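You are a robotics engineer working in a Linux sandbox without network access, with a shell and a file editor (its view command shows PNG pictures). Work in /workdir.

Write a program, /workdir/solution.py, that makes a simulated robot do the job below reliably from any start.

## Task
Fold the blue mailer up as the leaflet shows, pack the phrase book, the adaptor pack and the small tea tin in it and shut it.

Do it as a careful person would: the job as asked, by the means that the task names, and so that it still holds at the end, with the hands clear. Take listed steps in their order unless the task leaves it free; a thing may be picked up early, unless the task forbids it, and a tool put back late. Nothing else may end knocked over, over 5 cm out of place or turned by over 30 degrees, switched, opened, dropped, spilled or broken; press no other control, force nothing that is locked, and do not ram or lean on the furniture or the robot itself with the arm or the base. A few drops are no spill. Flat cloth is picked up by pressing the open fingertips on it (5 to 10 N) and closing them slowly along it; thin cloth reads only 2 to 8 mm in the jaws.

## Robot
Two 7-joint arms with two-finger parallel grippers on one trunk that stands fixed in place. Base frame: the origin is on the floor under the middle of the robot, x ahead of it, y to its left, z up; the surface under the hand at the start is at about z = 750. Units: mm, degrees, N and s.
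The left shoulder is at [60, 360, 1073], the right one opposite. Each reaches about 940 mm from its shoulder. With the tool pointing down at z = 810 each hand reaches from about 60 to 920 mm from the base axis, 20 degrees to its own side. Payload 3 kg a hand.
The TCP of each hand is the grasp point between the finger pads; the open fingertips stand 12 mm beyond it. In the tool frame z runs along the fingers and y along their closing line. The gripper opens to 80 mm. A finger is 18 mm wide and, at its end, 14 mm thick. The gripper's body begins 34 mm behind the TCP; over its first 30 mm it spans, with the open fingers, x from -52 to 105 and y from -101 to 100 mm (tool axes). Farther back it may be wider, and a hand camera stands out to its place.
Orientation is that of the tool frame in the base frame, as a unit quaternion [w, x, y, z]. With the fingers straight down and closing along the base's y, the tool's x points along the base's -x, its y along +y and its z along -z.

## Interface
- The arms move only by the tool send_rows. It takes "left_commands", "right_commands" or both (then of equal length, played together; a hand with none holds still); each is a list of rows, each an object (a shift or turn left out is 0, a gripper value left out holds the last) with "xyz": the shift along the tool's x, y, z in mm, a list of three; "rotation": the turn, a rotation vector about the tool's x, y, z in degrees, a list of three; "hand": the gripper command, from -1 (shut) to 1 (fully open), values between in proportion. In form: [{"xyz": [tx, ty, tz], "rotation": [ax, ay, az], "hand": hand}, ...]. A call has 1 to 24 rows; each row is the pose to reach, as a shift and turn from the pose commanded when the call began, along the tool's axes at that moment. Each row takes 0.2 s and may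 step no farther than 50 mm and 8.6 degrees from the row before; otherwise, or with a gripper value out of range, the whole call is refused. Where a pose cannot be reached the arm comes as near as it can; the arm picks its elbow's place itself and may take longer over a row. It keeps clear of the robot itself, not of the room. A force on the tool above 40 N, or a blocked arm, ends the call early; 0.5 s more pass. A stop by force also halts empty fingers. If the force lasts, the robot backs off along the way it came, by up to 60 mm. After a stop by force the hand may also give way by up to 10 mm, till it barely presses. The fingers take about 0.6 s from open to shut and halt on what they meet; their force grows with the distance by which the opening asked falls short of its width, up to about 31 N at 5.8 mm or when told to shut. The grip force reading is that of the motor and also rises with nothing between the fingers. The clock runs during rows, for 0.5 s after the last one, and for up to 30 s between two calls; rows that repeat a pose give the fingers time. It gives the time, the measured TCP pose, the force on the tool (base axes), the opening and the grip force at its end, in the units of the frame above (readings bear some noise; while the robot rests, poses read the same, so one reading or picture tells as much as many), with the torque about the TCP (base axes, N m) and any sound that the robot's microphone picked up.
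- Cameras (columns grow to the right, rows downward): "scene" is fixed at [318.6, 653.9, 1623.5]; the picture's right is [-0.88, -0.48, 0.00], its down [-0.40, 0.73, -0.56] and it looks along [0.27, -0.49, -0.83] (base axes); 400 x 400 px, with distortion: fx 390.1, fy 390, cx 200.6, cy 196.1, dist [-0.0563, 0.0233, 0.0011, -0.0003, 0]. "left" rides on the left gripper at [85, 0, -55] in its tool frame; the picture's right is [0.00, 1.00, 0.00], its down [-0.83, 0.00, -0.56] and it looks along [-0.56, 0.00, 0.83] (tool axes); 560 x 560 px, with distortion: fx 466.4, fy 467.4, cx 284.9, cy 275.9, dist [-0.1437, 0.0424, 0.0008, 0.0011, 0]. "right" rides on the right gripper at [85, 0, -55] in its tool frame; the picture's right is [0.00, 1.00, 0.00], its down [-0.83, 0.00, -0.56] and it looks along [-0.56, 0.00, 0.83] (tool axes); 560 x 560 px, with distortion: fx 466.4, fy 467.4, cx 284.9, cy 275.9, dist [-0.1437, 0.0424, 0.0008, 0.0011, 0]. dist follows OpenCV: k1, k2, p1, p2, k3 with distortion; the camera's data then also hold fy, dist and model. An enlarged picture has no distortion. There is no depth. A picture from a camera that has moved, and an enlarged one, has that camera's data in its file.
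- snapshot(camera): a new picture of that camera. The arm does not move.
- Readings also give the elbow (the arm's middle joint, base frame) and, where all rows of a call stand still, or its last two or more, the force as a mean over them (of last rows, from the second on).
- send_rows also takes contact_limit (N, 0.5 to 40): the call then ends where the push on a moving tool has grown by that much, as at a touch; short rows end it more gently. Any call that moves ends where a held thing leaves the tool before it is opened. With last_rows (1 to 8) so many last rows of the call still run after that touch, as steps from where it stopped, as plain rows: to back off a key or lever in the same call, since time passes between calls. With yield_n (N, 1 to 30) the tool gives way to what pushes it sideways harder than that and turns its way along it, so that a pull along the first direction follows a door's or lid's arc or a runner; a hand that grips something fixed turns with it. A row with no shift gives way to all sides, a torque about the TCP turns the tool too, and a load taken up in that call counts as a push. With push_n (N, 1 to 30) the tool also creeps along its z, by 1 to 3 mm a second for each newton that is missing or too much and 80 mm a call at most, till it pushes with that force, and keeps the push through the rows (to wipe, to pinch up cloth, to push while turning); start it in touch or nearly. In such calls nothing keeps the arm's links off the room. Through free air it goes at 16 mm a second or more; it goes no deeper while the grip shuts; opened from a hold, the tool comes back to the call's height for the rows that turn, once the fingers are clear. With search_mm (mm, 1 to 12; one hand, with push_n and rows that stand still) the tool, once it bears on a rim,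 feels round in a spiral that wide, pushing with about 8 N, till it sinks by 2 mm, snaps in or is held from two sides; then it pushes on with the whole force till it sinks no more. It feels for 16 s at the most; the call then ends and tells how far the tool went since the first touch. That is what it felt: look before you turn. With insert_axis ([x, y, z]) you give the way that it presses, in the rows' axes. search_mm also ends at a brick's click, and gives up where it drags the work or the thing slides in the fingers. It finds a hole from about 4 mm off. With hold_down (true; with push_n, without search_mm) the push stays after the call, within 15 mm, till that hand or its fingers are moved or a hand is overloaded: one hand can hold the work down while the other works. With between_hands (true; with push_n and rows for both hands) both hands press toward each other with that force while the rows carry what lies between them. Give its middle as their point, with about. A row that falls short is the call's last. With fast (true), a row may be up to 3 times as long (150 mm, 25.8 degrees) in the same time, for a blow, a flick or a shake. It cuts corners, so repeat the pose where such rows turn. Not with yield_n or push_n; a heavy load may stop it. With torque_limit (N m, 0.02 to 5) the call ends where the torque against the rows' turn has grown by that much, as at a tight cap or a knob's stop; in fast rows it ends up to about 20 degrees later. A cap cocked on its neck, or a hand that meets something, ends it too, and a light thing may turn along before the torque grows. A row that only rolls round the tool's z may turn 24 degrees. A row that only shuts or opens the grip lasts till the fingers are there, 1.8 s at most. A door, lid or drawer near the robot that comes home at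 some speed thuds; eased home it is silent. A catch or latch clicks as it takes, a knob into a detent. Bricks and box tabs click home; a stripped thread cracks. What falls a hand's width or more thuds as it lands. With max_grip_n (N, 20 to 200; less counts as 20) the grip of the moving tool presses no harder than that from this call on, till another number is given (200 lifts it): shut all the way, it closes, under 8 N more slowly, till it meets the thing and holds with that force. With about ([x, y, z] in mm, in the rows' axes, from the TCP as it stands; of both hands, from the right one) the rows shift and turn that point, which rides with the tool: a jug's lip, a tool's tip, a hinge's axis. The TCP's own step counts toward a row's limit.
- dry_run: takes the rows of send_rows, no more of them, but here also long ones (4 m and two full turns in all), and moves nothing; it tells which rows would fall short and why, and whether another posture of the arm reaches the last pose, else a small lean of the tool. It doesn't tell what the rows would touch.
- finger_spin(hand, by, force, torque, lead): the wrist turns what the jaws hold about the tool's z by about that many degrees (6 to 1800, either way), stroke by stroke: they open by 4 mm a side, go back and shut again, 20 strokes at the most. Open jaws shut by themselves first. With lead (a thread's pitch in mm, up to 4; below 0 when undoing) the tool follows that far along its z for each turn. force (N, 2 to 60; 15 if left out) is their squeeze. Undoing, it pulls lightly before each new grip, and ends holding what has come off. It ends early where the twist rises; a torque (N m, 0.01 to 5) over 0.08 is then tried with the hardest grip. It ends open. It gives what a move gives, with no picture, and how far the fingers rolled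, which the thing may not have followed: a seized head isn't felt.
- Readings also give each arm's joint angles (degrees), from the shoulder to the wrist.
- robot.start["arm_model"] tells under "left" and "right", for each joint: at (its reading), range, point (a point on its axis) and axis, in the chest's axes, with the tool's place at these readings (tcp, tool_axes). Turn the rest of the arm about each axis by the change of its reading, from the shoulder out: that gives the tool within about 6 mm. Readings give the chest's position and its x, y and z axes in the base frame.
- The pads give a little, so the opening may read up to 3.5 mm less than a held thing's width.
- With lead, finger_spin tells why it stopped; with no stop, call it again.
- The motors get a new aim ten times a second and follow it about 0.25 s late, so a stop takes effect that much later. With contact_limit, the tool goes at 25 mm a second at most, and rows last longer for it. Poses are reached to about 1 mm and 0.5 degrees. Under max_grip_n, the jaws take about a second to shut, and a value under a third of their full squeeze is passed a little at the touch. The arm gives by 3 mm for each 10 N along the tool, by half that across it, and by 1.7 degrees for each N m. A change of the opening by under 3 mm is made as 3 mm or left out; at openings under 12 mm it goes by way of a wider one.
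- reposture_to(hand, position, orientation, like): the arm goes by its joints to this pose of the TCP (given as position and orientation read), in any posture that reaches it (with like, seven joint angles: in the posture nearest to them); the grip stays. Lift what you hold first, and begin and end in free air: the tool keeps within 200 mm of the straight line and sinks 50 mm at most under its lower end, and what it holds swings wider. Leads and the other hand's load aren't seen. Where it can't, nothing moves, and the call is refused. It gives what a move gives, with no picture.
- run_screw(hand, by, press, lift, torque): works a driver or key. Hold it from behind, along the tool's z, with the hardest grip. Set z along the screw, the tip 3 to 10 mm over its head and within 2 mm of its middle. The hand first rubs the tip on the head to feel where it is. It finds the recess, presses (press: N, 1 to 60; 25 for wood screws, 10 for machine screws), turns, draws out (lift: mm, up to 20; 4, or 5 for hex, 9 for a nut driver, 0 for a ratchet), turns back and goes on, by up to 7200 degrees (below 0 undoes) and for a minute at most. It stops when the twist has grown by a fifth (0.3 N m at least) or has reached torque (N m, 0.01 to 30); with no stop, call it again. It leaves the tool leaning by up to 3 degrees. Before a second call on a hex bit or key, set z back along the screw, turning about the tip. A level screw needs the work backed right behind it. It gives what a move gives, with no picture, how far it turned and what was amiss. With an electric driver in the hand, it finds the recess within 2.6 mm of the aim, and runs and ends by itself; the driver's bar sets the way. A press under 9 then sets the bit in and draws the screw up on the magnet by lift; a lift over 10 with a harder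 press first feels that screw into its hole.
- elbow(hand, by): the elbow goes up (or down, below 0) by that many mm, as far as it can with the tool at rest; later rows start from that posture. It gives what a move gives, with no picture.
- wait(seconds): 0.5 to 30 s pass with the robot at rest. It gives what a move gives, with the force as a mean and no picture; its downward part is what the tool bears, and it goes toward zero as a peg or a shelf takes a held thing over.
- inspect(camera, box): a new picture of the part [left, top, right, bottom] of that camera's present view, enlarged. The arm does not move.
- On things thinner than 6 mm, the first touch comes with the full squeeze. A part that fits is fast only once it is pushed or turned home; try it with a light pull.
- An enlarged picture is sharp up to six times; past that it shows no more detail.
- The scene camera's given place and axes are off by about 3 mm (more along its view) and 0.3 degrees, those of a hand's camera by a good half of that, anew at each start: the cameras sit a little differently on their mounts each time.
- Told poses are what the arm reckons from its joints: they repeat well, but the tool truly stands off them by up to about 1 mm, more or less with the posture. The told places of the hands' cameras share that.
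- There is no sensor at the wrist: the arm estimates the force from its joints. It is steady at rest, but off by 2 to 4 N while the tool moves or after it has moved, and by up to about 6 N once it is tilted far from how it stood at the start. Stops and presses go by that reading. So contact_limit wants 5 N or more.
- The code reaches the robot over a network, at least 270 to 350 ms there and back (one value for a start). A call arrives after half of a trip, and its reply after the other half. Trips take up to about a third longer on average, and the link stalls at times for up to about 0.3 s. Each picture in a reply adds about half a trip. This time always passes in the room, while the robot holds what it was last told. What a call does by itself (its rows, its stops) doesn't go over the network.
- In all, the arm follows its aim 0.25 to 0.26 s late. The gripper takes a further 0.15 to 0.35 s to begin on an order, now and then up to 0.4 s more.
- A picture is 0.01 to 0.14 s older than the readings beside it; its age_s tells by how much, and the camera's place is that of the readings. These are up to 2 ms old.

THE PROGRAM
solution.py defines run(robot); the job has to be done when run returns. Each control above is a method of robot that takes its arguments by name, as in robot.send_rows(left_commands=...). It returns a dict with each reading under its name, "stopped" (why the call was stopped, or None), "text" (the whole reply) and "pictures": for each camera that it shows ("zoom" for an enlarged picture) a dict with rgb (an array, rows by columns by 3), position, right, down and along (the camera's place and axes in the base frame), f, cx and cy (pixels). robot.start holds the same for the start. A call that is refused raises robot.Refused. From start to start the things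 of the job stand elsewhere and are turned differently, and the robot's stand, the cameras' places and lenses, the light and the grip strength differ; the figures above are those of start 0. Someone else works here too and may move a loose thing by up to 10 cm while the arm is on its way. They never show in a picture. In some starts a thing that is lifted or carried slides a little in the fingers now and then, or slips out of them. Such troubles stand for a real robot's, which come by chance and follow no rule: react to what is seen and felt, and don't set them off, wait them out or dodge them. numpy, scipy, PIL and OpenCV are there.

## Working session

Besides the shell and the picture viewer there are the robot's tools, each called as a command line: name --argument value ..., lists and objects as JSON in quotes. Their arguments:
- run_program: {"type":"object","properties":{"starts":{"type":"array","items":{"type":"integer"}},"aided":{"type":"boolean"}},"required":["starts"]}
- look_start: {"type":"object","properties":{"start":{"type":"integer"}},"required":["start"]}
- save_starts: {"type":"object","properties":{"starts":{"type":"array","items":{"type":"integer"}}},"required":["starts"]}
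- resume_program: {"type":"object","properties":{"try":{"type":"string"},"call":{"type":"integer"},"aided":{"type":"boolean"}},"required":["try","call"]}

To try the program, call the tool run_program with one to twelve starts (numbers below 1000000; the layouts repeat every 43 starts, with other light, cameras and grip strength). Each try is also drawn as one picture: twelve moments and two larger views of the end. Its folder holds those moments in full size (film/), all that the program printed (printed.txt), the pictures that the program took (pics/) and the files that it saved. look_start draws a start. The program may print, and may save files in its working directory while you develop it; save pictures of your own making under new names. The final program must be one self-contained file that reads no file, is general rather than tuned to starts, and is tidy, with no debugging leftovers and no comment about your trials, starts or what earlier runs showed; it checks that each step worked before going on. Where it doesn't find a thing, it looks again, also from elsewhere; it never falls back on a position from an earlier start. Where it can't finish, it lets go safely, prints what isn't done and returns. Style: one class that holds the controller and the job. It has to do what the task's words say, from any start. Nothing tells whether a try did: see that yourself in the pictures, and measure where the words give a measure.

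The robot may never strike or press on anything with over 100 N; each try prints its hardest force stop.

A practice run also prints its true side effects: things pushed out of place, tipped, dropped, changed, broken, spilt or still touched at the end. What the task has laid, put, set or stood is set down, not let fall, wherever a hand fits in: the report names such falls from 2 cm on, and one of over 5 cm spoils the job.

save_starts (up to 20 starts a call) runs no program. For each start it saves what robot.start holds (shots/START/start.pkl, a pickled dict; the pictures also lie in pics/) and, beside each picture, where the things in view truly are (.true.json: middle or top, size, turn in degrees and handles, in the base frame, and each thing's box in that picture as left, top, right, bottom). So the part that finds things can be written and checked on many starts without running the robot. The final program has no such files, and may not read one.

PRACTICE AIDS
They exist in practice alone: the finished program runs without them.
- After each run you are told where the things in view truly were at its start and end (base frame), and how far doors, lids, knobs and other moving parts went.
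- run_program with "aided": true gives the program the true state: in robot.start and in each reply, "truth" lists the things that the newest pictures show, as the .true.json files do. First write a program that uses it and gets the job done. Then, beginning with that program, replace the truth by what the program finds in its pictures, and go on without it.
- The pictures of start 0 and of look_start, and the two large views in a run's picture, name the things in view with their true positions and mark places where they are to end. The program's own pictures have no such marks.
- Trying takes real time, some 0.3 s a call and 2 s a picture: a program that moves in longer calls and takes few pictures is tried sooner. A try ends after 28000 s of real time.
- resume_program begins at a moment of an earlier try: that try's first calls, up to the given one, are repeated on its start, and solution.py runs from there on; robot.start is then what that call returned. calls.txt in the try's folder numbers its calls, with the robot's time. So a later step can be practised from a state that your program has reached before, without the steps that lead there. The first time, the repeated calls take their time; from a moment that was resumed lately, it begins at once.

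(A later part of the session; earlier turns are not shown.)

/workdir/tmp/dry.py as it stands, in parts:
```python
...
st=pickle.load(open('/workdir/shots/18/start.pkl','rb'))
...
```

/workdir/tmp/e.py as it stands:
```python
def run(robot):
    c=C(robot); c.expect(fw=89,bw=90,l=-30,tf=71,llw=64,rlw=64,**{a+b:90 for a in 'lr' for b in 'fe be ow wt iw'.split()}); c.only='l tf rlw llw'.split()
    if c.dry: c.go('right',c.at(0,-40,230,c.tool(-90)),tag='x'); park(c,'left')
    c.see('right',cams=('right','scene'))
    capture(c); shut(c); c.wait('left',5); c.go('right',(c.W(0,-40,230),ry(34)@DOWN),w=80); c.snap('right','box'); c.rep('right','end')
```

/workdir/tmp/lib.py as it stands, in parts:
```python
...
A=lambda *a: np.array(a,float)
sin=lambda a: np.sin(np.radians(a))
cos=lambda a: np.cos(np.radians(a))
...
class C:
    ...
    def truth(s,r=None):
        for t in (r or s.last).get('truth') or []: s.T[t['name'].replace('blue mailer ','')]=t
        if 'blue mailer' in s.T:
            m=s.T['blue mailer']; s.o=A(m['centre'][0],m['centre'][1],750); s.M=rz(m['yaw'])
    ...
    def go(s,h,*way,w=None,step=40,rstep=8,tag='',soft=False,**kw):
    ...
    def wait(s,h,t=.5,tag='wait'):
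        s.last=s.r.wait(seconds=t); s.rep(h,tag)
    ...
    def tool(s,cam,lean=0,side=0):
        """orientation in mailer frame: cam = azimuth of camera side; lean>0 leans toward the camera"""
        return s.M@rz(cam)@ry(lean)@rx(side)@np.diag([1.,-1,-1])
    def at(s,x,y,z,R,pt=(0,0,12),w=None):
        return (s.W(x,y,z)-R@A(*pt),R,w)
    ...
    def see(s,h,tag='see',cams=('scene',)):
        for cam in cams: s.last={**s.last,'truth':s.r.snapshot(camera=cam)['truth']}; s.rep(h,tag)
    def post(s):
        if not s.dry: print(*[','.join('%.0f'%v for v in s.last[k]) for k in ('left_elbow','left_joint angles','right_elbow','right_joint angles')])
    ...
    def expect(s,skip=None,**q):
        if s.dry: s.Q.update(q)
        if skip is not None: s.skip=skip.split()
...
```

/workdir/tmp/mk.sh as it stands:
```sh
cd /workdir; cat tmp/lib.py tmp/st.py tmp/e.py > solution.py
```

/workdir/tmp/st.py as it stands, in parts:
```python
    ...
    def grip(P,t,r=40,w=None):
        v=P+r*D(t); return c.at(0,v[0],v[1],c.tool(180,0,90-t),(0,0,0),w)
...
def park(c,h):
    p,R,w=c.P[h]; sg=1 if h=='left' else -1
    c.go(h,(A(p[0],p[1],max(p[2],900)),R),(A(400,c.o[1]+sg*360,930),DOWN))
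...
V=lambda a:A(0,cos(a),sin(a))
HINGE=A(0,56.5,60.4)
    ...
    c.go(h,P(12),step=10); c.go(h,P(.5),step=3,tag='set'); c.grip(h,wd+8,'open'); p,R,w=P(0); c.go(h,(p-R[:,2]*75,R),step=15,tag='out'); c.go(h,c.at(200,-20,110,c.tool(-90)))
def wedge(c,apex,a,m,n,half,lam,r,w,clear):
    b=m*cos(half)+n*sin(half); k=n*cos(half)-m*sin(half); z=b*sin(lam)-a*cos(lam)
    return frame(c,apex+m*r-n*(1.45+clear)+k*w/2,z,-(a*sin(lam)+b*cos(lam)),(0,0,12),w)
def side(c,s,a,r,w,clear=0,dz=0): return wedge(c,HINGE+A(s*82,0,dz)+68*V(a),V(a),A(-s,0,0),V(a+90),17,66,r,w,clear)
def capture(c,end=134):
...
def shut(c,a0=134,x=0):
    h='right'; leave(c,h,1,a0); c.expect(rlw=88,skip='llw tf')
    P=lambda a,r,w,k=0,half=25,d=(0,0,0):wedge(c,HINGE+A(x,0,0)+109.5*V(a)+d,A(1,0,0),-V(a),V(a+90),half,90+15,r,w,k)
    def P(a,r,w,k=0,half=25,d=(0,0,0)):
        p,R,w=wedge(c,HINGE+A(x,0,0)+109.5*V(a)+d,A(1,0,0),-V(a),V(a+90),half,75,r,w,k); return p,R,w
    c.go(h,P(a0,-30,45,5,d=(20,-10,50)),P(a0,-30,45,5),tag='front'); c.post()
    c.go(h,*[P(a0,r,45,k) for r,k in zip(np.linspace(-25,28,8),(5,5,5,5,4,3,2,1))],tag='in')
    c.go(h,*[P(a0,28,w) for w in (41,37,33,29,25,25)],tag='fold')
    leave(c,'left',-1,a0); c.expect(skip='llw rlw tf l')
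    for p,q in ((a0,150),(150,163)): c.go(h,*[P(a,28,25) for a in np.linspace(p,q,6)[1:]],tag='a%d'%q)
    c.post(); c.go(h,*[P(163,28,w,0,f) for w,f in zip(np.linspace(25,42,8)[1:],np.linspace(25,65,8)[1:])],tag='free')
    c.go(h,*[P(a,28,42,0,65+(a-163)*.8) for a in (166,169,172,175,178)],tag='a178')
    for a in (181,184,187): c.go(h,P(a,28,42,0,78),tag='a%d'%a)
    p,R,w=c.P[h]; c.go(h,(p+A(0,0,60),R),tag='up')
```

```bash
cd /workdir; sed -i 's/V(a+90),17,66,r,w,clear)/V(a+90),17,72,r,w,clear)/' tmp/st.py; sh tmp/mk.sh; python tmp/dry.py "at=(475,192,-86)" "draw=('fold','a134','a163','a178')" "view=dict(az=-30,el=15,sc=1.1,c=(0,0,100))" 2>&1 | tail -14
```

```text
side: ARM elbow/l6:37@21
fold: l.mid+/l:4@3 r.mid-/l:4@4
pinch: l.mid+/l:-4@0 l.mid-/l:-1@0 l.up+/l:-2@0 l.up-/l:-1@0 r.mid+/l:-1@0 r.mid-/l:-4@0 r.up+/l:-1@0 r.up-/l:-2@0
a95: l.mid+/l:4@0 r.mid+/l:-1@0 r.mid-/l:-4@0 r.up+/l:-1@0 r.up-/l:-2@0
a134: lJ7:2@5
leave: l.mid+/l:3@0 l.up+/l:5@0 r.mid-/l:5@0
front: l.mid+/l:3@0 l.up+/l:5@0
in: ARM fing/fing:38@7 l.mid+/l:3@0 l.up+/l:5@0
fold: ARM fing/fing:36@5 l.mid+/l:3@0 l.up+/l:5@0
leave: ARM fing/fing:36@0 l.mid+/l:5@0 lJ7:0@10
a150: lJ7:3@0
a163: r.mid-/fw:5@4
free: r.mid-/fw:5@0 rJ7:0@6 rREACH:-933@1
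time 94
```

View /workdir/tmp/o.png

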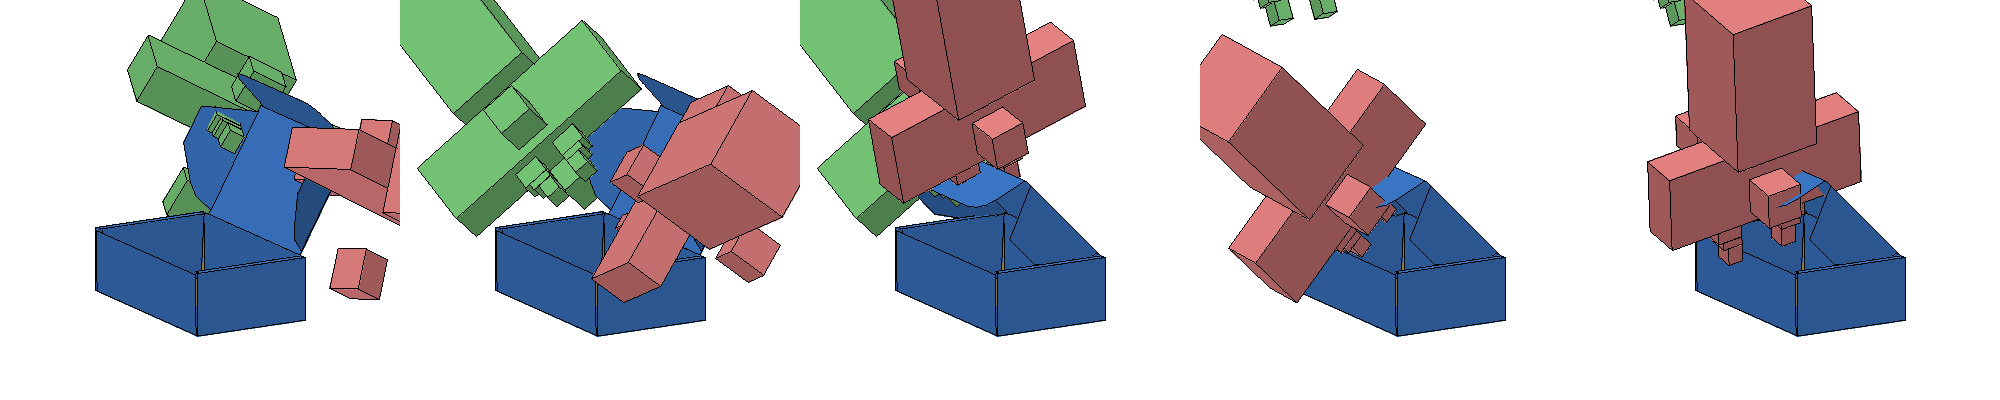

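```bash
cd /workdir; python - <<'E'
s=open('tmp/st.py').read()
s=s.replace("def wedge(c,apex,a,m,n,half,lam,r,w,clear):","def wedge(c,apex,a,m,n,half,lam,r,w,clear,flip=-1):")
s=s.replace("z,-(a*sin(lam)+b*cos(lam)),(0,0,12),w)","z,flip*(a*sin(lam)+b*cos(lam)),(0,0,12),w)")
s=s.replace("half,75,r,w,k); return p,R,w","half,80,r,w,k,1); return p,R,w")
s=s.replace("    P=lambda a,r,w,k=0,half=25,d=(0,0,0):wedge(c,HINGE+A(x,0,0)+109.5*V(a)+d,A(1,0,0),-V(a),V(a+90),half,90+15,r,w,k)\n","")
open('tmp/st.py','w').write(s)
E
sh tmp/mk.sh; python tmp/dry.py "at=(475,192,-86)" 2>&1 | tail -14
```

```text
see: ARM body/body:-15@6 ARM boss/j7:-50@2 ARM boss/l6:-18@5 ARM cam/j7:-59@1 l.body/o.block:-11@4 l.body/o.body:-5@7 l.body/o.up+:15@6 l.body/o.wrist:-10@5 l.cam/o.body:-14@4 l.cam/o.wrist:-10@0 l.mid-/o.block:11@3 l.tip-/o.block:11@3 l.up-/o.block:11@3 l.up-/o.body:15@6 l.wrist/o.wrist:-10@3
side: ARM elbow/l6:37@21
fold: l.mid+/l:4@3 r.mid-/l:4@4
pinch: l.mid+/l:-4@0 l.mid-/l:-1@0 l.up+/l:-2@0 l.up-/l:-1@0 r.mid+/l:-1@0 r.mid-/l:-4@0 r.up+/l:-1@0 r.up-/l:-2@0
a95: l.mid+/l:4@0 r.mid+/l:-1@0 r.mid-/l:-4@0 r.up+/l:-1@0 r.up-/l:-2@0
a134: lJ7:2@5
leave: l.mid+/l:3@0 l.up+/l:5@0 r.mid-/l:5@0
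front: l.mid+/l:3@0 l.up+/l:5@0
in: ARM fing/fing:37@7 l.mid+/l:3@0 l.up+/l:5@0
fold: ARM fing/fing:35@5 l.mid+/l:3@0 l.up+/l:5@0
leave: ARM fing/fing:35@0 l.mid+/l:5@0 lJ7:0@10
a150: lJ7:3@0
a163: r.mid+/fw:6@4
time 72
```

resume_program --try "068_start18" --call 286 --aided true

```text
start 18: the program ran to its end; ended at 671 s after 21 calls; force stops 1, the hardest at 46 N; side effects: gift box lid is still touched; picture: runs/069_start18/film.png
truly, at the start (base frame, mm): blue mailer middle [481.0, 73.0, 751.0], turned 8.0 degrees; phrase book middle [441.0, -316.0, 762.0], turned 159.0 degrees; blue mailer inside top [480.0, 77.0, 753.0], turned 8.0 degrees; adaptor pack middle [480.0, -229.0, 763.0], turned 152.0 degrees; small tea tin middle [514.0, -154.0, 762.0], turned 156.0 degrees; gift tray middle [473.0, -245.0, 754.0], turned 156.0 degrees; blue mailer right back ear middle [583.0, 173.0, 751.0], turned to 0.0 degrees (shut 90.0, open 0.0); blue mailer back wall middle [469.0, 158.0, 751.0], turned to -0.0 degrees (shut 90.0, open 0.0); blue mailer right outer wall middle [602.0, 90.0, 751.0], turned to -0.0 degrees (shut 90.0, open 0.0); blue mailer right lid wing middle [559.0, 256.0, 751.0], turned to 0.0 degrees (shut 90.0, open 0.0); blue mailer right wall top middle [634.0, 95.0, 751.0], turned to 0.0 degrees (shut 90.0, open 0.0); blue mailer lid middle [457.0, 241.0, 751.0], turned to -0.0 degrees (shut 90.0, open 0.0); blue mailer right inner wall middle [666.0, 100.0, 751.0], turned to 0.0 degrees (shut 90.0, open 0.0); blue mailer right front ear middle [607.0, 6.0, 751.0], turned to -0.0 degrees (shut 90.0, open 0.0); blue mailer front wall middle [493.0, -12.0, 751.0], turned to 0.0 degrees (shut 90.0, open 0.0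); leaflet middle [818.0, 230.0, 883.0], turned -90.0 degrees
truly, at the end (base frame, mm): blue mailer middle [485.0, 189.0, 751.0], turned -87.0 degrees; phrase book middle [480.0, 153.0, 761.0], turned 92.0 degrees; adaptor pack middle [481.0, 159.0, 778.0], turned 92.0 degrees; blue mailer tuck flap middle [424.0, 186.0, 840.0], turned to 71.0 degrees (shut 90.0, open 0.0); blue mailer lid middle [491.0, 189.0, 834.0], turned to 63.0 degrees (shut 90.0, open 0.0); blue mailer front wall middle [428.0, 186.0, 780.0], turned to 89.3 degrees (shut 90.0, open 0.0); blue mailer left lid wing middle [477.0, 266.0, 815.0], turned to 103.3 degrees (shut 90.0, open 0.0); blue mailer right lid wing middle [485.0, 111.0, 815.0], turned to 102.3 degrees (shut 90.0, open 0.0); blue mailer left wall top middle [480.0, 279.0, 810.0], turned to 86.2 degrees (shut 90.0, open 0.0); blue mailer left inner wall middle [481.0, 275.0, 781.0], turned to 93.1 degrees (shut 90.0, open 0.0); blue mailer right inner wall middle [489.0, 103.0, 781.0], turned to 87.7 degrees (shut 90.0, open 0.0); blue mailer back wall middle [541.0, 192.0, 781.0], turned to 90.9 degrees (shut 90.0, open 0.0); blue mailer left outer wall middle [480.0, 282.0, 781.0], turned to 89.5 degrees (shut 90.0, open 0.0); blue mailer right back ear middle [520.0, 100.0, 779.0], turned to 89.5 degrees (shut 90.0, open 0.0); leaflet middle [818.0, 230.0, 883.0], turned -90.0 degrees; gift tray middle [473.0, -245.0, 754.0], turned 156.0 degrees
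truly, parts that move: blue mailer right back ear turns from 90 (shut) to 0 (open) degrees: 0 at the start, 0 to 89.5 on the way, 89.5 at the end; blue mailer back wall turns from 90 (shut) to 0 (open) degrees: -0 at the start, -0 to 91.3 on the way, 90.9 at the end; blue mailer right outer wall turns from 90 (shut) to 0 (open) degrees: -0 at the start, -0 to 89.5 on the way, 89.5 at the end; blue mailer right lid wing turns from 90 (shut) to 0 (open) degrees: 0 at the start, 0 to 172 on the way, 102.3 at the end; blue mailer right wall top turns from 90 (shut) to 0 (open) degrees: 0 at the start, 0 to 91.7 on the way, 91.6 at the end; blue mailer lid turns from 90 (shut) to 0 (open) degrees: -0 at the start, -33.2 to 65.8 on the way, 63 at the end; blue mailer right inner wall turns from 90 (shut) to 0 (open) degrees: 0 at the start, 0 to 87.7 on the way, 87.7 at the end; blue mailer right front ear turns from 90 (shut) to 0 (open) degrees: -0 at the start, -0 to 89.5 on the way, 89.5 at the end
+1 see r e 0,0,0 r 0,0,0 F 2,-1,1 w79.7 g0 oF 0,-3,2 | 0,0,1 -87 0 llw=64 l=-30 rlw=64 tf=71
+2 see r e 0,0,0 r 0,0,0 F 2,-1,1 w79.7 g0 oF 0,-3,2 | 0,0,1 -87 0 llw=64 l=-30 rlw=64 tf=71
+3 side l e -1,1,-1 r -0,0,0 F 0,1,-1 w38.2 g0 | 0,0,1 -87 0 llw=64 l=-30 rlw=64 tf=71
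231,624,1162 110,-66,-122,109,14,80,-97 198,-117,1242 70,46,-34,69,45,100,35
+4 side r e 0,0,-0 r 0,0,-0 F 1,1,2 w39.8 g0 oF 4,1,-2 | 0,0,1 -87 0 llw=64 l=-30 rlw=64 tf=71
230,624,1163 110,-66,-122,109,14,80,-97 310,-211,1221 36,49,-19,95,92,97,-115
+5 in l e -1,1,-1 r -0,0,0 F 1,-0,-3 w38.4 g0 oF 2,1,3 | 1,-0,1 -87 0 llw=119 l=-33 rlw=121 tf=71
+6 fold l e -2,2,-1 r -0,-0,0 F 0,-1,-4 w19.9 g1 oF 3,-0,3 | -1,0,2 -89 0 llw=144 l=-30 rlw=149 tf=71
+7 pinch l e -1,1,-1 r 0,0,1 F 4,-2,-4 w8.3 g24 oF 1,2,2 | -1,-1,2 -88 0 llw=172 l=-27 rlw=172 tf=71
+8 a95 l e -1,2,0 r 0,-0,1 F 2,1,2 w8.0 g22 oF 1,1,6 | 0,0,1 -88 0 llw=172 l=7 rlw=172 tf=71
+9 a115 l e -1,2,1 r 1,-0,1 F 0,0,3 w8.2 g23 oF 2,2,6 | 1,-0,1 -88 0 llw=172 l=28 rlw=172 tf=71
+10 a134 l e -1,1,1 r 0,-0,1 F -1,1,3 w8.3 g24 oF 5,-0,6 | 1,1,1 -88 0 llw=172 l=47 rlw=172 tf=71
129,669,1152 89,-70,-112,150,-6,26,-152 209,-175,1297 58,33,-19,119,116,58,-194
+11 leave r e 0,-1,-1 r 0,0,0 F 1,1,0 w31.5 g0 oF -2,1,4 | 2,1,1 -88 0 llw=172 l=46 rlw=102 tf=71
+13 front r e -0,-1,-1 r 0,0,0 F 1,1,-2 w45.4 g0 oF 0,0,5 | 2,-0,1 -89 0 llw=172 l=47 rlw=102 tf=71
129,670,1151 89,-70,-112,150,-7,25,-152 113,-163,1328 86,25,-28,119,4,19,-36
+14 in r e -0,-2,1 r -0,0,0 F 2,0,1 w45.6 g0 | 2,-0,1 -89 0 llw=172 l=47 rlw=102 tf=104
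+15 fold r e -0,-5,-1 r -0,0,-0 F 3,-7,1 w26.4 g4 oF -1,9,1 | 1,6,1 -86 0 llw=172 l=48 rlw=102 tf=116
+16 leave l e -1,1,-1 r 0,0,0 F 2,-0,-3 w32.8 g0 oF 3,2,0 | 2,11,1 -87 0 llw=103 l=48 rlw=102 tf=113
+18 a150 r e -0,0,2 r 0,0,-0 F 0,3,3 w25.8 g3 | 2,15,1 -87 0 llw=103 l=61 rlw=102 tf=104
+19 a163 r e -0,2,16 r 1,1,-0 F 4,7,37 w31.6 g32 | 2,15,3 -87 2 llw=103 l=61 rlw=102 tf=106
36,514,1360 52,-32,-65,150,2,48,-96 2,-63,1195 114,59,-56,121,9,-6,-20
+20 free r e -1,5,16 r 2,1,-0 F 4,10,25 w43.7 g6 | 2,11,2 -87 0 llw=103 l=66 rlw=102 tf=94
STOP stopped in row 4 (right hand): the force on the tool passed its limit at 46 N (the readings are from
+21 stop r e 0,0,0 r 0,0,0 F 1,3,-0 w41.8 g0 | 1,9,1 -87 0 llw=103 l=64 rlw=102 tf=72
```

```bash
cd /workdir
tail -25 runs/069_start18/calls.txt | cut -c1-100
cat > tmp/e.py <<'E'
def run(robot):
    c=C(robot); c.only='l tf rlw llw fw bw'.split(); h='right'; x=0
    c.see('right',cams=('right','scene')); park(c,'left'); c.truth()
    def P(a,r,w,k=0,half=25,d=(0,0,0)): return wedge(c,HINGE+A(x,0,0)+109.5*V(a)+d,A(1,0,0),-V(a),V(a+90),half,80,r,w,k,1)
    c.go(h,P(137,22,22),P(137,22,16,0,18),P(137,22,12,0,12),step=3,tag='w12')
    c.grip(h,0,'pinch',max_grip_n=20); c.wait(h,6); c.truth()
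    c.go(h,*[P(a,22,w,0,f) for a,w,f in ((140,12,14),(142,16,18),(144,20,22),(146,24,25))],tag='a146')
    for p,q in ((146,155),(155,163)): c.go(h,*[P(a,22,24) for a in np.linspace(p,q,6)[1:]],tag='a%d'%q)
    c.go(h,*[P(163,22,w,0,f) for w,f in zip(np.linspace(24,42,8)[1:],np.linspace(25,65,8)[1:])],tag='free')
    c.go(h,*[P(a,22,42,0,65+(a-163)*.8) for a in (166,169,172,175,178)],tag='a178')
    for a in (181,184,187): c.go(h,P(a,22,42,0,78),tag='a%d'%a)
    p,R,w=c.P[h]; c.go(h,(p+A(0,0,60),R),tag='up'); c.wait(h,10); c.see(h)
E
sh tmp/mk.sh
```

```text
283 610.3 s send_rows
284 612.1 s send_rows
285 614.3 s send_rows
286 614.6 s snapshot
287 615.1 s snapshot
288 615.6 s snapshot
289 621.0 s send_rows
290 626.8 s send_rows
291 630.1 s send_rows
292 632.7 s send_rows
293 635.7 s send_rows
294 637.8 s send_rows
295 639.8 s send_rows
296 641.9 s send_rows
297 644.9 s send_rows
298 647.8 s send_rows
299 650.6 s send_rows
300 653.0 s send_rows
301 655.8 s send_rows
302 658.9 s send_rows
303 661.8 s send_rows
304 663.7 s send_rows
305 666.4 s send_rows
306 669.1 s send_rows
307 670.6 s send_rows
```

resume_program --try "069_start18" --call 303 --aided true

```text
start 18: the program ran to its end; ended at 703 s after 17 calls; force stops 0; side effects: none; picture: runs/070_start18/film.png
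truly, at the start (base frame, mm): blue mailer middle [481.0, 73.0, 751.0], turned 8.0 degrees; phrase book middle [441.0, -316.0, 762.0], turned 159.0 degrees; blue mailer inside top [480.0, 77.0, 753.0], turned 8.0 degrees; adaptor pack middle [480.0, -229.0, 763.0], turned 152.0 degrees; small tea tin middle [514.0, -154.0, 762.0], turned 156.0 degrees; gift tray middle [473.0, -245.0, 754.0], turned 156.0 degrees; blue mailer right back ear middle [583.0, 173.0, 751.0], turned to 0.0 degrees (shut 90.0, open 0.0); blue mailer back wall middle [469.0, 158.0, 751.0], turned to -0.0 degrees (shut 90.0, open 0.0); blue mailer right outer wall middle [602.0, 90.0, 751.0], turned to -0.0 degrees (shut 90.0, open 0.0); blue mailer right lid wing middle [559.0, 256.0, 751.0], turned to 0.0 degrees (shut 90.0, open 0.0); blue mailer right wall top middle [634.0, 95.0, 751.0], turned to 0.0 degrees (shut 90.0, open 0.0); blue mailer lid middle [457.0, 241.0, 751.0], turned to -0.0 degrees (shut 90.0, open 0.0); blue mailer right inner wall middle [666.0, 100.0, 751.0], turned to 0.0 degrees (shut 90.0, open 0.0); blue mailer right front ear middle [607.0, 6.0, 751.0], turned to -0.0 degrees (shut 90.0, open 0.0); blue mailer front wall middle [493.0, -12.0, 751.0], turned to 0.0 degrees (shut 90.0, open 0.0); leaflet middle [818.0, 230.0, 883.0], turned -90.0 degrees
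truly, at the end (base frame, mm): blue mailer middle [577.0, 191.0, 751.0], turned -86.0 degrees; phrase book middle [564.0, 152.0, 761.0], turned 94.0 degrees; blue mailer inside top [581.0, 192.0, 753.0], turned -86.0 degrees; adaptor pack middle [563.0, 158.0, 778.0], turned 93.0 degrees; small tea tin middle [557.0, 232.0, 762.0], turned 88.0 degrees; blue mailer tuck flap middle [536.0, 189.0, 881.0], turned to 71.1 degrees (shut 90.0, open 0.0); blue mailer front wall middle [521.0, 187.0, 780.0], turned to 90.1 degrees (shut 90.0, open 0.0); blue mailer lid middle [596.0, 193.0, 850.0], turned to 40.8 degrees (shut 90.0, open 0.0); blue mailer left lid wing middle [575.0, 269.0, 837.0], turned to 103.2 degrees (shut 90.0, open 0.0); blue mailer left wall top middle [571.0, 281.0, 810.0], turned to 86.2 degrees (shut 90.0, open 0.0); blue mailer left inner wall middle [571.0, 278.0, 781.0], turned to 93.1 degrees (shut 90.0, open 0.0); blue mailer left outer wall middle [571.0, 285.0, 781.0], turned to 89.5 degrees (shut 90.0, open 0.0); blue mailer back wall middle [633.0, 195.0, 781.0], turned to 91.1 degrees (shut 90.0, open 0.0); leaflet middle [818.0, 230.0, 883.0], turned -90.0 degrees; gift tray middle [473.0, -245.0, 754.0], turned 156.0 degrees
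truly, parts that move: blue mailer right back ear turns from 90 (shut) to 0 (open) degrees: 0 at the start, 0 to 0 on the way, 0 at the end; blue mailer back wall turns from 90 (shut) to 0 (open) degrees: -0 at the start, -0 to 91.3 on the way, 91.1 at the end; blue mailer right outer wall turns from 90 (shut) to 0 (open) degrees: -0 at the start, -0 to 89.5 on the way, 89.5 at the end; blue mailer right lid wing turns from 90 (shut) to 0 (open) degrees: 0 at the start, 0 to 172 on the way, 102.2 at the end; blue mailer right wall top turns from 90 (shut) to 0 (open) degrees: 0 at the start, 0 to 91.7 on the way, 91.7 at the end; blue mailer lid turns from 90 (shut) to 0 (open) degrees: -0 at the start, -33.2 to 71.1 on the way, 40.8 at the end; blue mailer right inner wall turns from 90 (shut) to 0 (open) degrees: 0 at the start, 0 to 87.6 on the way, 87.6 at the end; blue mailer right front ear turns from 90 (shut) to 0 (open) degrees: -0 at the start, -0 to 89.5 on the way, 89.5 at the end
+1 see r e 0,0,0 r 0,0,0 F 2,2,-0 w26.2 g4 | 0,0,1 -87 0 bw=91 fw=90 llw=103 l=48 rlw=102 tf=109
+2 see r e 0,0,0 r 0,0,0 F 2,2,-0 w26.2 g4 | 0,0,1 -87 0 bw=91 fw=90 l=48 rlw=102 tf=109
+4 w12 r e -0,0,-0 r -0,-0,-0 F -0,3,-0 w11.7 g1 | 1,29,1 -87 0 bw=91 fw=90 l=56 rlw=102 tf=82
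+5 pinch r e -0,-0,-0 r -0,-0,0 F -0,2,-1 w0.0 g11 | 1,30,1 -87 0 bw=91 fw=90 l=57 rlw=102 tf=73
+6 wait r e -0,-0,-0 r -0,-0,0 F -0,2,-1 w0.0 g11 | 1,31,1 -87 0 bw=91 fw=90 l=57 rlw=102 tf=73
+7 a146 r e -0,1,0 r 0,-0,-0 F 0,3,1 w24.7 g0 | 1,36,1 -86 0 bw=91 fw=90 l=59 rlw=102 tf=72
+8 a155 r e -0,1,-0 r -0,-0,0 F 1,3,-0 w24.7 g1 | 1,37,1 -86 0 bw=91 fw=90 l=62 rlw=102 tf=72
+9 a163 r e -0,0,-0 r -0,-0,0 F 0,2,-0 w24.7 g1 | 1,38,1 -86 0 bw=91 fw=90 l=64 rlw=102 tf=73
+10 free r e -0,-0,-0 r 0,-0,0 F -1,1,-1 w42.5 g0 | 2,48,1 -86 0 bw=91 fw=90 l=63 rlw=102 tf=77
+11 a178 r e -0,0,-1 r 0,-0,0 F 2,2,0 w42.7 g0 oF 1,-2,2 | 1,50,1 -86 0 bw=91 fw=90 l=71 rlw=102 tf=79
+12 a181 r e -0,0,-0 r 0,-0,0 F 0,1,0 w42.5 g0 oF 1,-2,2 | 1,51,1 -86 0 bw=91 fw=90 l=71 rlw=102 tf=79
+13 a184 r e -0,-0,-0 r -0,-0,0 F 2,2,-0 w42.7 g0 oF 1,-2,2 | 2,54,1 -86 0 bw=91 fw=90 l=70 rlw=102 tf=80
+14 a187 r e -1,1,-1 r 0,-0,0 F 1,2,-0 w42.7 g0 oF 1,-2,2 | 2,55,1 -86 0 bw=91 fw=90 l=70 rlw=102 tf=82
+15 up r e -0,0,-1 r -0,-0,0 F 0,2,-1 w42.7 g0 oF 0,-2,3 | 2,55,1 -86 0 bw=91 fw=90 l=41 rlw=102 tf=71
+16 wait r e -0,0,-1 r -0,-0,0 F 1,1,-1 w42.7 g0 oF 0,-2,3 | 2,55,1 -86 0 bw=91 fw=90 l=41 rlw=102 tf=71
+17 see r e -0,0,-1 r -0,-0,0 F 1,1,-1 w42.7 g0 oF 0,-2,3 | 2,55,1 -86 0 bw=91 fw=90 llw=103 l=41 rlw=102 tf=71
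```

```bash
cd /workdir
cat > tmp/e.py <<'E'
def run(robot):
    c=C(robot); c.expect(fw=89,bw=90,l=48,tf=110,llw=102,rlw=102,**{a+b:90 for a in 'lr' for b in 'fe be ow wt iw'.split()}); c.only='l tf rlw llw fw bw'.split(); h='right'; x=0
    def P(a,r,w,k=0,half=25,d=(0,0,0)): return wedge(c,HINGE+A(x,0,0)+109.5*V(a)+d,A(1,0,0),-V(a),V(a+90),half,80,r,w,k,1)
    if c.dry: c.go('left',c.at(-200,0,200,c.tool(180,30))); c.go(h,P(137,22,24),tag='x')
    c.see('right',cams=('right','scene')); c.truth()
    R=c.tool(90,30); B=lambda y,z:c.at(-10,58+y,z,R,(-8.5,0,11),60)
    c.go('left',c.at(-150,130,200,c.tool(150,30)),B(40,120),B(8,30),tag='back'); c.go('left',B(0,30),step=3,tag='stop'); c.post()
    c.go(h,P(138,25,24),P(140,28,25),step=3,tag='in')
    for p,q in ((140,150),(150,157),(157,165)): c.expect(l=q-90); c.go(h,*[P(a,28,25) for a in np.linspace(p,q,6)[1:]],tag='a%d'%q)
    c.go(h,*[P(165,28,w,0,f) for w,f in zip(np.linspace(25,42,8)[1:],np.linspace(25,65,8)[1:])],tag='free')
    c.expect(l=88,tf=90); c.go(h,*[P(a,28,42,0,65+(a-163)*.8) for a in (166,169,172,175,178)],tag='a178')
    for a in (181,184,187): c.go(h,P(a,28,42,0,78),tag='a%d'%a)
    p,R,w=c.P[h]; c.go(h,(p+A(0,0,60),R),tag='up'); c.wait(h,10); c.see(h)
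E
sh tmp/mk.sh; python tmp/dry.py "at=(485,190,-87)" 2>&1 | tail -14
```

```text
x: r.mid+/tf:6@13
back: ARM boss/body:20@14 r.mid+/tf:6@0
stop: ARM boss/body:13@2 r.mid+/tf:6@0
in: ARM boss/body:14@0 r.mid+/tf:2@3 r.mid-/l:4@3
a150: ARM boss/body:24@0 r.mid+/l:-2@0 r.mid+/tf:-2@0 r.up+/l:4@1 r.up+/tf:3@1
a157: r.mid+/l:1@0 r.mid+/tf:-2@0 r.up+/l:3@0 r.up+/tf:3@0
a165: r.mid+/fw:3@4 r.mid+/l:-0@0 r.mid+/tf:-1@0 r.up+/l:4@1 r.up+/tf:4@1
free: ARM blade/j7:35@6 r.mid+/tf:3@0
a178: ARM blade/j7:31@0 l.block/o.body:15@4
a187: r.mid-/l:3@0
up: ARM boss/body:37@1
time 38
```

```bash
cd /workdir; sed -i 's/R=c.tool(90,30); B=lambda y,z:c.at(-10,/R=c.tool(90,36); B=lambda y,z:c.at(-15,/' tmp/e.py; sh tmp/mk.sh; python tmp/dry.py "at=(485,190,-87)" 2>&1 | tail -14
```

```text
x: r.mid+/tf:6@13
back: ARM boss/body:39@14 r.mid+/tf:6@0
stop: ARM boss/body:31@2 r.mid+/tf:6@0
in: ARM boss/body:32@0 r.mid+/tf:2@3 r.mid-/l:4@3
a150: r.mid+/l:-2@0 r.mid+/tf:-2@0 r.up+/l:4@1 r.up+/tf:3@1
a157: r.mid+/l:1@0 r.mid+/tf:-2@0 r.up+/l:3@0 r.up+/tf:3@0
a165: r.mid+/fw:3@4 r.mid+/l:-0@0 r.mid+/tf:-1@0 r.up+/l:4@1 r.up+/tf:4@1
free: r.mid+/tf:3@0
a187: r.mid-/l:3@0
time 38
```

resume_program --try "069_start18" --call 303 --aided true

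```text
start 18: the program ran to its end; ended at 698 s after 17 calls; force stops 0; side effects: none; picture: runs/071_start18/film.png
truly, at the start (base frame, mm): blue mailer middle [481.0, 73.0, 751.0], turned 8.0 degrees; phrase book middle [441.0, -316.0, 762.0], turned 159.0 degrees; blue mailer inside top [480.0, 77.0, 753.0], turned 8.0 degrees; adaptor pack middle [480.0, -229.0, 763.0], turned 152.0 degrees; small tea tin middle [514.0, -154.0, 762.0], turned 156.0 degrees; gift tray middle [473.0, -245.0, 754.0], turned 156.0 degrees; blue mailer right back ear middle [583.0, 173.0, 751.0], turned to 0.0 degrees (shut 90.0, open 0.0); blue mailer back wall middle [469.0, 158.0, 751.0], turned to -0.0 degrees (shut 90.0, open 0.0); blue mailer right outer wall middle [602.0, 90.0, 751.0], turned to -0.0 degrees (shut 90.0, open 0.0); blue mailer right lid wing middle [559.0, 256.0, 751.0], turned to 0.0 degrees (shut 90.0, open 0.0); blue mailer right wall top middle [634.0, 95.0, 751.0], turned to 0.0 degrees (shut 90.0, open 0.0); blue mailer lid middle [457.0, 241.0, 751.0], turned to -0.0 degrees (shut 90.0, open 0.0); blue mailer right inner wall middle [666.0, 100.0, 751.0], turned to 0.0 degrees (shut 90.0, open 0.0); blue mailer right front ear middle [607.0, 6.0, 751.0], turned to -0.0 degrees (shut 90.0, open 0.0); blue mailer front wall middle [493.0, -12.0, 751.0], turned to 0.0 degrees (shut 90.0, open 0.0); leaflet middle [818.0, 230.0, 883.0], turned -90.0 degrees
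truly, at the end (base frame, mm): blue mailer middle [487.0, 190.0, 751.0], turned -87.0 degrees; blue mailer back wall middle [542.0, 192.0, 781.0], turned to 90.9 degrees (shut 90.0, open 0.0); blue mailer lid middle [487.0, 190.0, 807.0], turned to 91.5 degrees (shut 90.0, open 0.0); blue mailer front wall middle [430.0, 187.0, 780.0], turned to 89.5 degrees (shut 90.0, open 0.0); blue mailer tuck flap middle [433.0, 187.0, 779.0], turned to 88.1 degrees (shut 90.0, open 0.0); blue mailer left lid wing middle [483.0, 267.0, 786.0], turned to 103.2 degrees (shut 90.0, open 0.0); blue mailer left inner wall middle [482.0, 276.0, 781.0], turned to 93.1 degrees (shut 90.0, open 0.0); blue mailer left outer wall middle [482.0, 283.0, 781.0], turned to 89.5 degrees (shut 90.0, open 0.0); blue mailer left wall top middle [482.0, 280.0, 810.0], turned to 86.2 degrees (shut 90.0, open 0.0); blue mailer left front ear middle [450.0, 278.0, 779.0], turned to 89.5 degrees (shut 90.0, open 0.0); blue mailer right outer wall middle [491.0, 96.0, 781.0], turned to 89.5 degrees (shut 90.0, open 0.0); leaflet middle [818.0, 230.0, 883.0], turned -90.0 degrees; gift tray middle [473.0, -245.0, 754.0], turned 156.0 degrees
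truly, parts that move: blue mailer right back ear turns from 90 (shut) to 0 (open) degrees: 0 at the start, 0 to 0 on the way, 0 at the end; blue mailer back wall turns from 90 (shut) to 0 (open) degrees: -0 at the start, -0 to 91.3 on the way, 90.9 at the end; blue mailer right outer wall turns from 90 (shut) to 0 (open) degrees: -0 at the start, -0 to 89.5 on the way, 89.5 at the end; blue mailer right lid wing turns from 90 (shut) to 0 (open) degrees: 0 at the start, 0 to 102.3 on the way, 102.3 at the end; blue mailer right wall top turns from 90 (shut) to 0 (open) degrees: 0 at the start, 0 to 0 on the way, 0 at the end; blue mailer lid turns from 90 (shut) to 0 (open) degrees: -0 at the start, -0 to 91.5 on the way, 91.5 at the end; blue mailer right inner wall turns from 90 (shut) to 0 (open) degrees: 0 at the start, 0 to 0 on the way, 0 at the end; blue mailer right front ear turns from 90 (shut) to 0 (open) degrees: -0 at the start, -0 to -0 on the way, -0 at the end
+1 see r e 0,0,0 r 0,0,0 F 2,2,-0 w26.2 g4 | 0,0,1 -87 0 bw=91 fw=90 llw=103 l=48 rlw=102 tf=109
+2 see r e 0,0,0 r 0,0,0 F 2,2,-0 w26.2 g4 | 0,0,1 -87 0 bw=91 fw=90 llw=103 l=48 rlw=102 tf=109
+3 back l e 0,-0,0 r 0,0,-0 F 0,1,4 w59.8 g0 | -1,7,1 -87 0 bw=91 fw=90 llw=103 l=51 rlw=102 tf=93
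LEFT stopped in row 3 (right hand):
+5 stop l e -0,2,-0 r -0,0,-0 F 1,3,5 w59.8 g0 | -1,1,1 -87 0 bw=91 fw=90 llw=103 l=50 rlw=102 tf=101
348,469,1182 146,-62,-125,100,-34,80,-140 140,-136,1297 78,33,-24,113,9,17,-43
+6 in r e -3,-5,3 r -1,0,0 F -1,-6,5 w23.1 g2 oF 1,10,4 | -1,1,4 -87 3 bw=90 fw=90 llw=103 l=56 rlw=102 tf=116
+7 a150 r e -2,-5,2 r -0,-0,0 F 1,-6,2 w24.7 g2 oF 1,9,3 | -1,1,5 -86 3 bw=89 fw=90 llw=103 l=67 rlw=102 tf=116
+8 a157 r e -2,-5,2 r -1,0,0 F 1,-5,0 w24.5 g2 oF 1,8,2 | -1,0,5 -86 4 bw=89 fw=90 llw=103 l=74 rlw=102 tf=116
+9 a165 r e -3,-6,3 r -0,-0,0 F -0,-5,6 w24.3 g1 oF 2,10,2 | -2,2,1 -87 0 bw=88 fw=90 llw=103 l=77 rlw=102 tf=116
+10 free r e -2,-2,0 r -0,-0,0 F 1,2,-1 w41.5 g0 | -0,-2,1 -87 0 bw=90 fw=90 llw=103 l=75 rlw=102 tf=100
+11 a178 r e -1,-1,1 r 0,0,0 F 1,2,2 w41.7 g0 | -0,-3,1 -87 0 bw=91 fw=90 llw=103 l=87 rlw=102 tf=93
+12 a181 r e -1,-1,1 r 0,-0,0 F 2,3,1 w41.7 g0 | -0,-3,1 -87 0 bw=91 fw=90 llw=103 l=90 rlw=102 tf=90
+13 a184 r e -1,-1,3 r 0,0,-0 F 2,1,5 w41.5 g0 oF 1,-1,3 | -0,-3,1 -87 0 bw=91 fw=90 llw=103 l=92 rlw=102 tf=88
+14 a187 r e -1,-1,7 r 0,-0,-0 F 2,0,11 w41.8 g1 | -1,-2,1 -87 0 bw=91 fw=90 llw=103 l=92 rlw=102 tf=88
+15 up r e -1,-2,0 r -0,-0,0 F 0,2,-1 w41.5 g0 | -1,-2,1 -87 0 bw=91 fw=90 llw=103 l=92 rlw=102 tf=88
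+16 wait r e -2,-2,0 r -0,-0,-0 F 1,2,-1 w41.5 g0 oF 1,-1,3 | -1,-2,1 -87 0 bw=91 fw=90 llw=103 l=92 rlw=102 tf=88
+17 see r e -2,-2,0 r -0,-0,-0 F 1,2,-1 w41.5 g0 oF 1,-1,3 | -1,-2,1 -87 0 bw=91 fw=90 llw=103 l=92 rlw=102 tf=88
```

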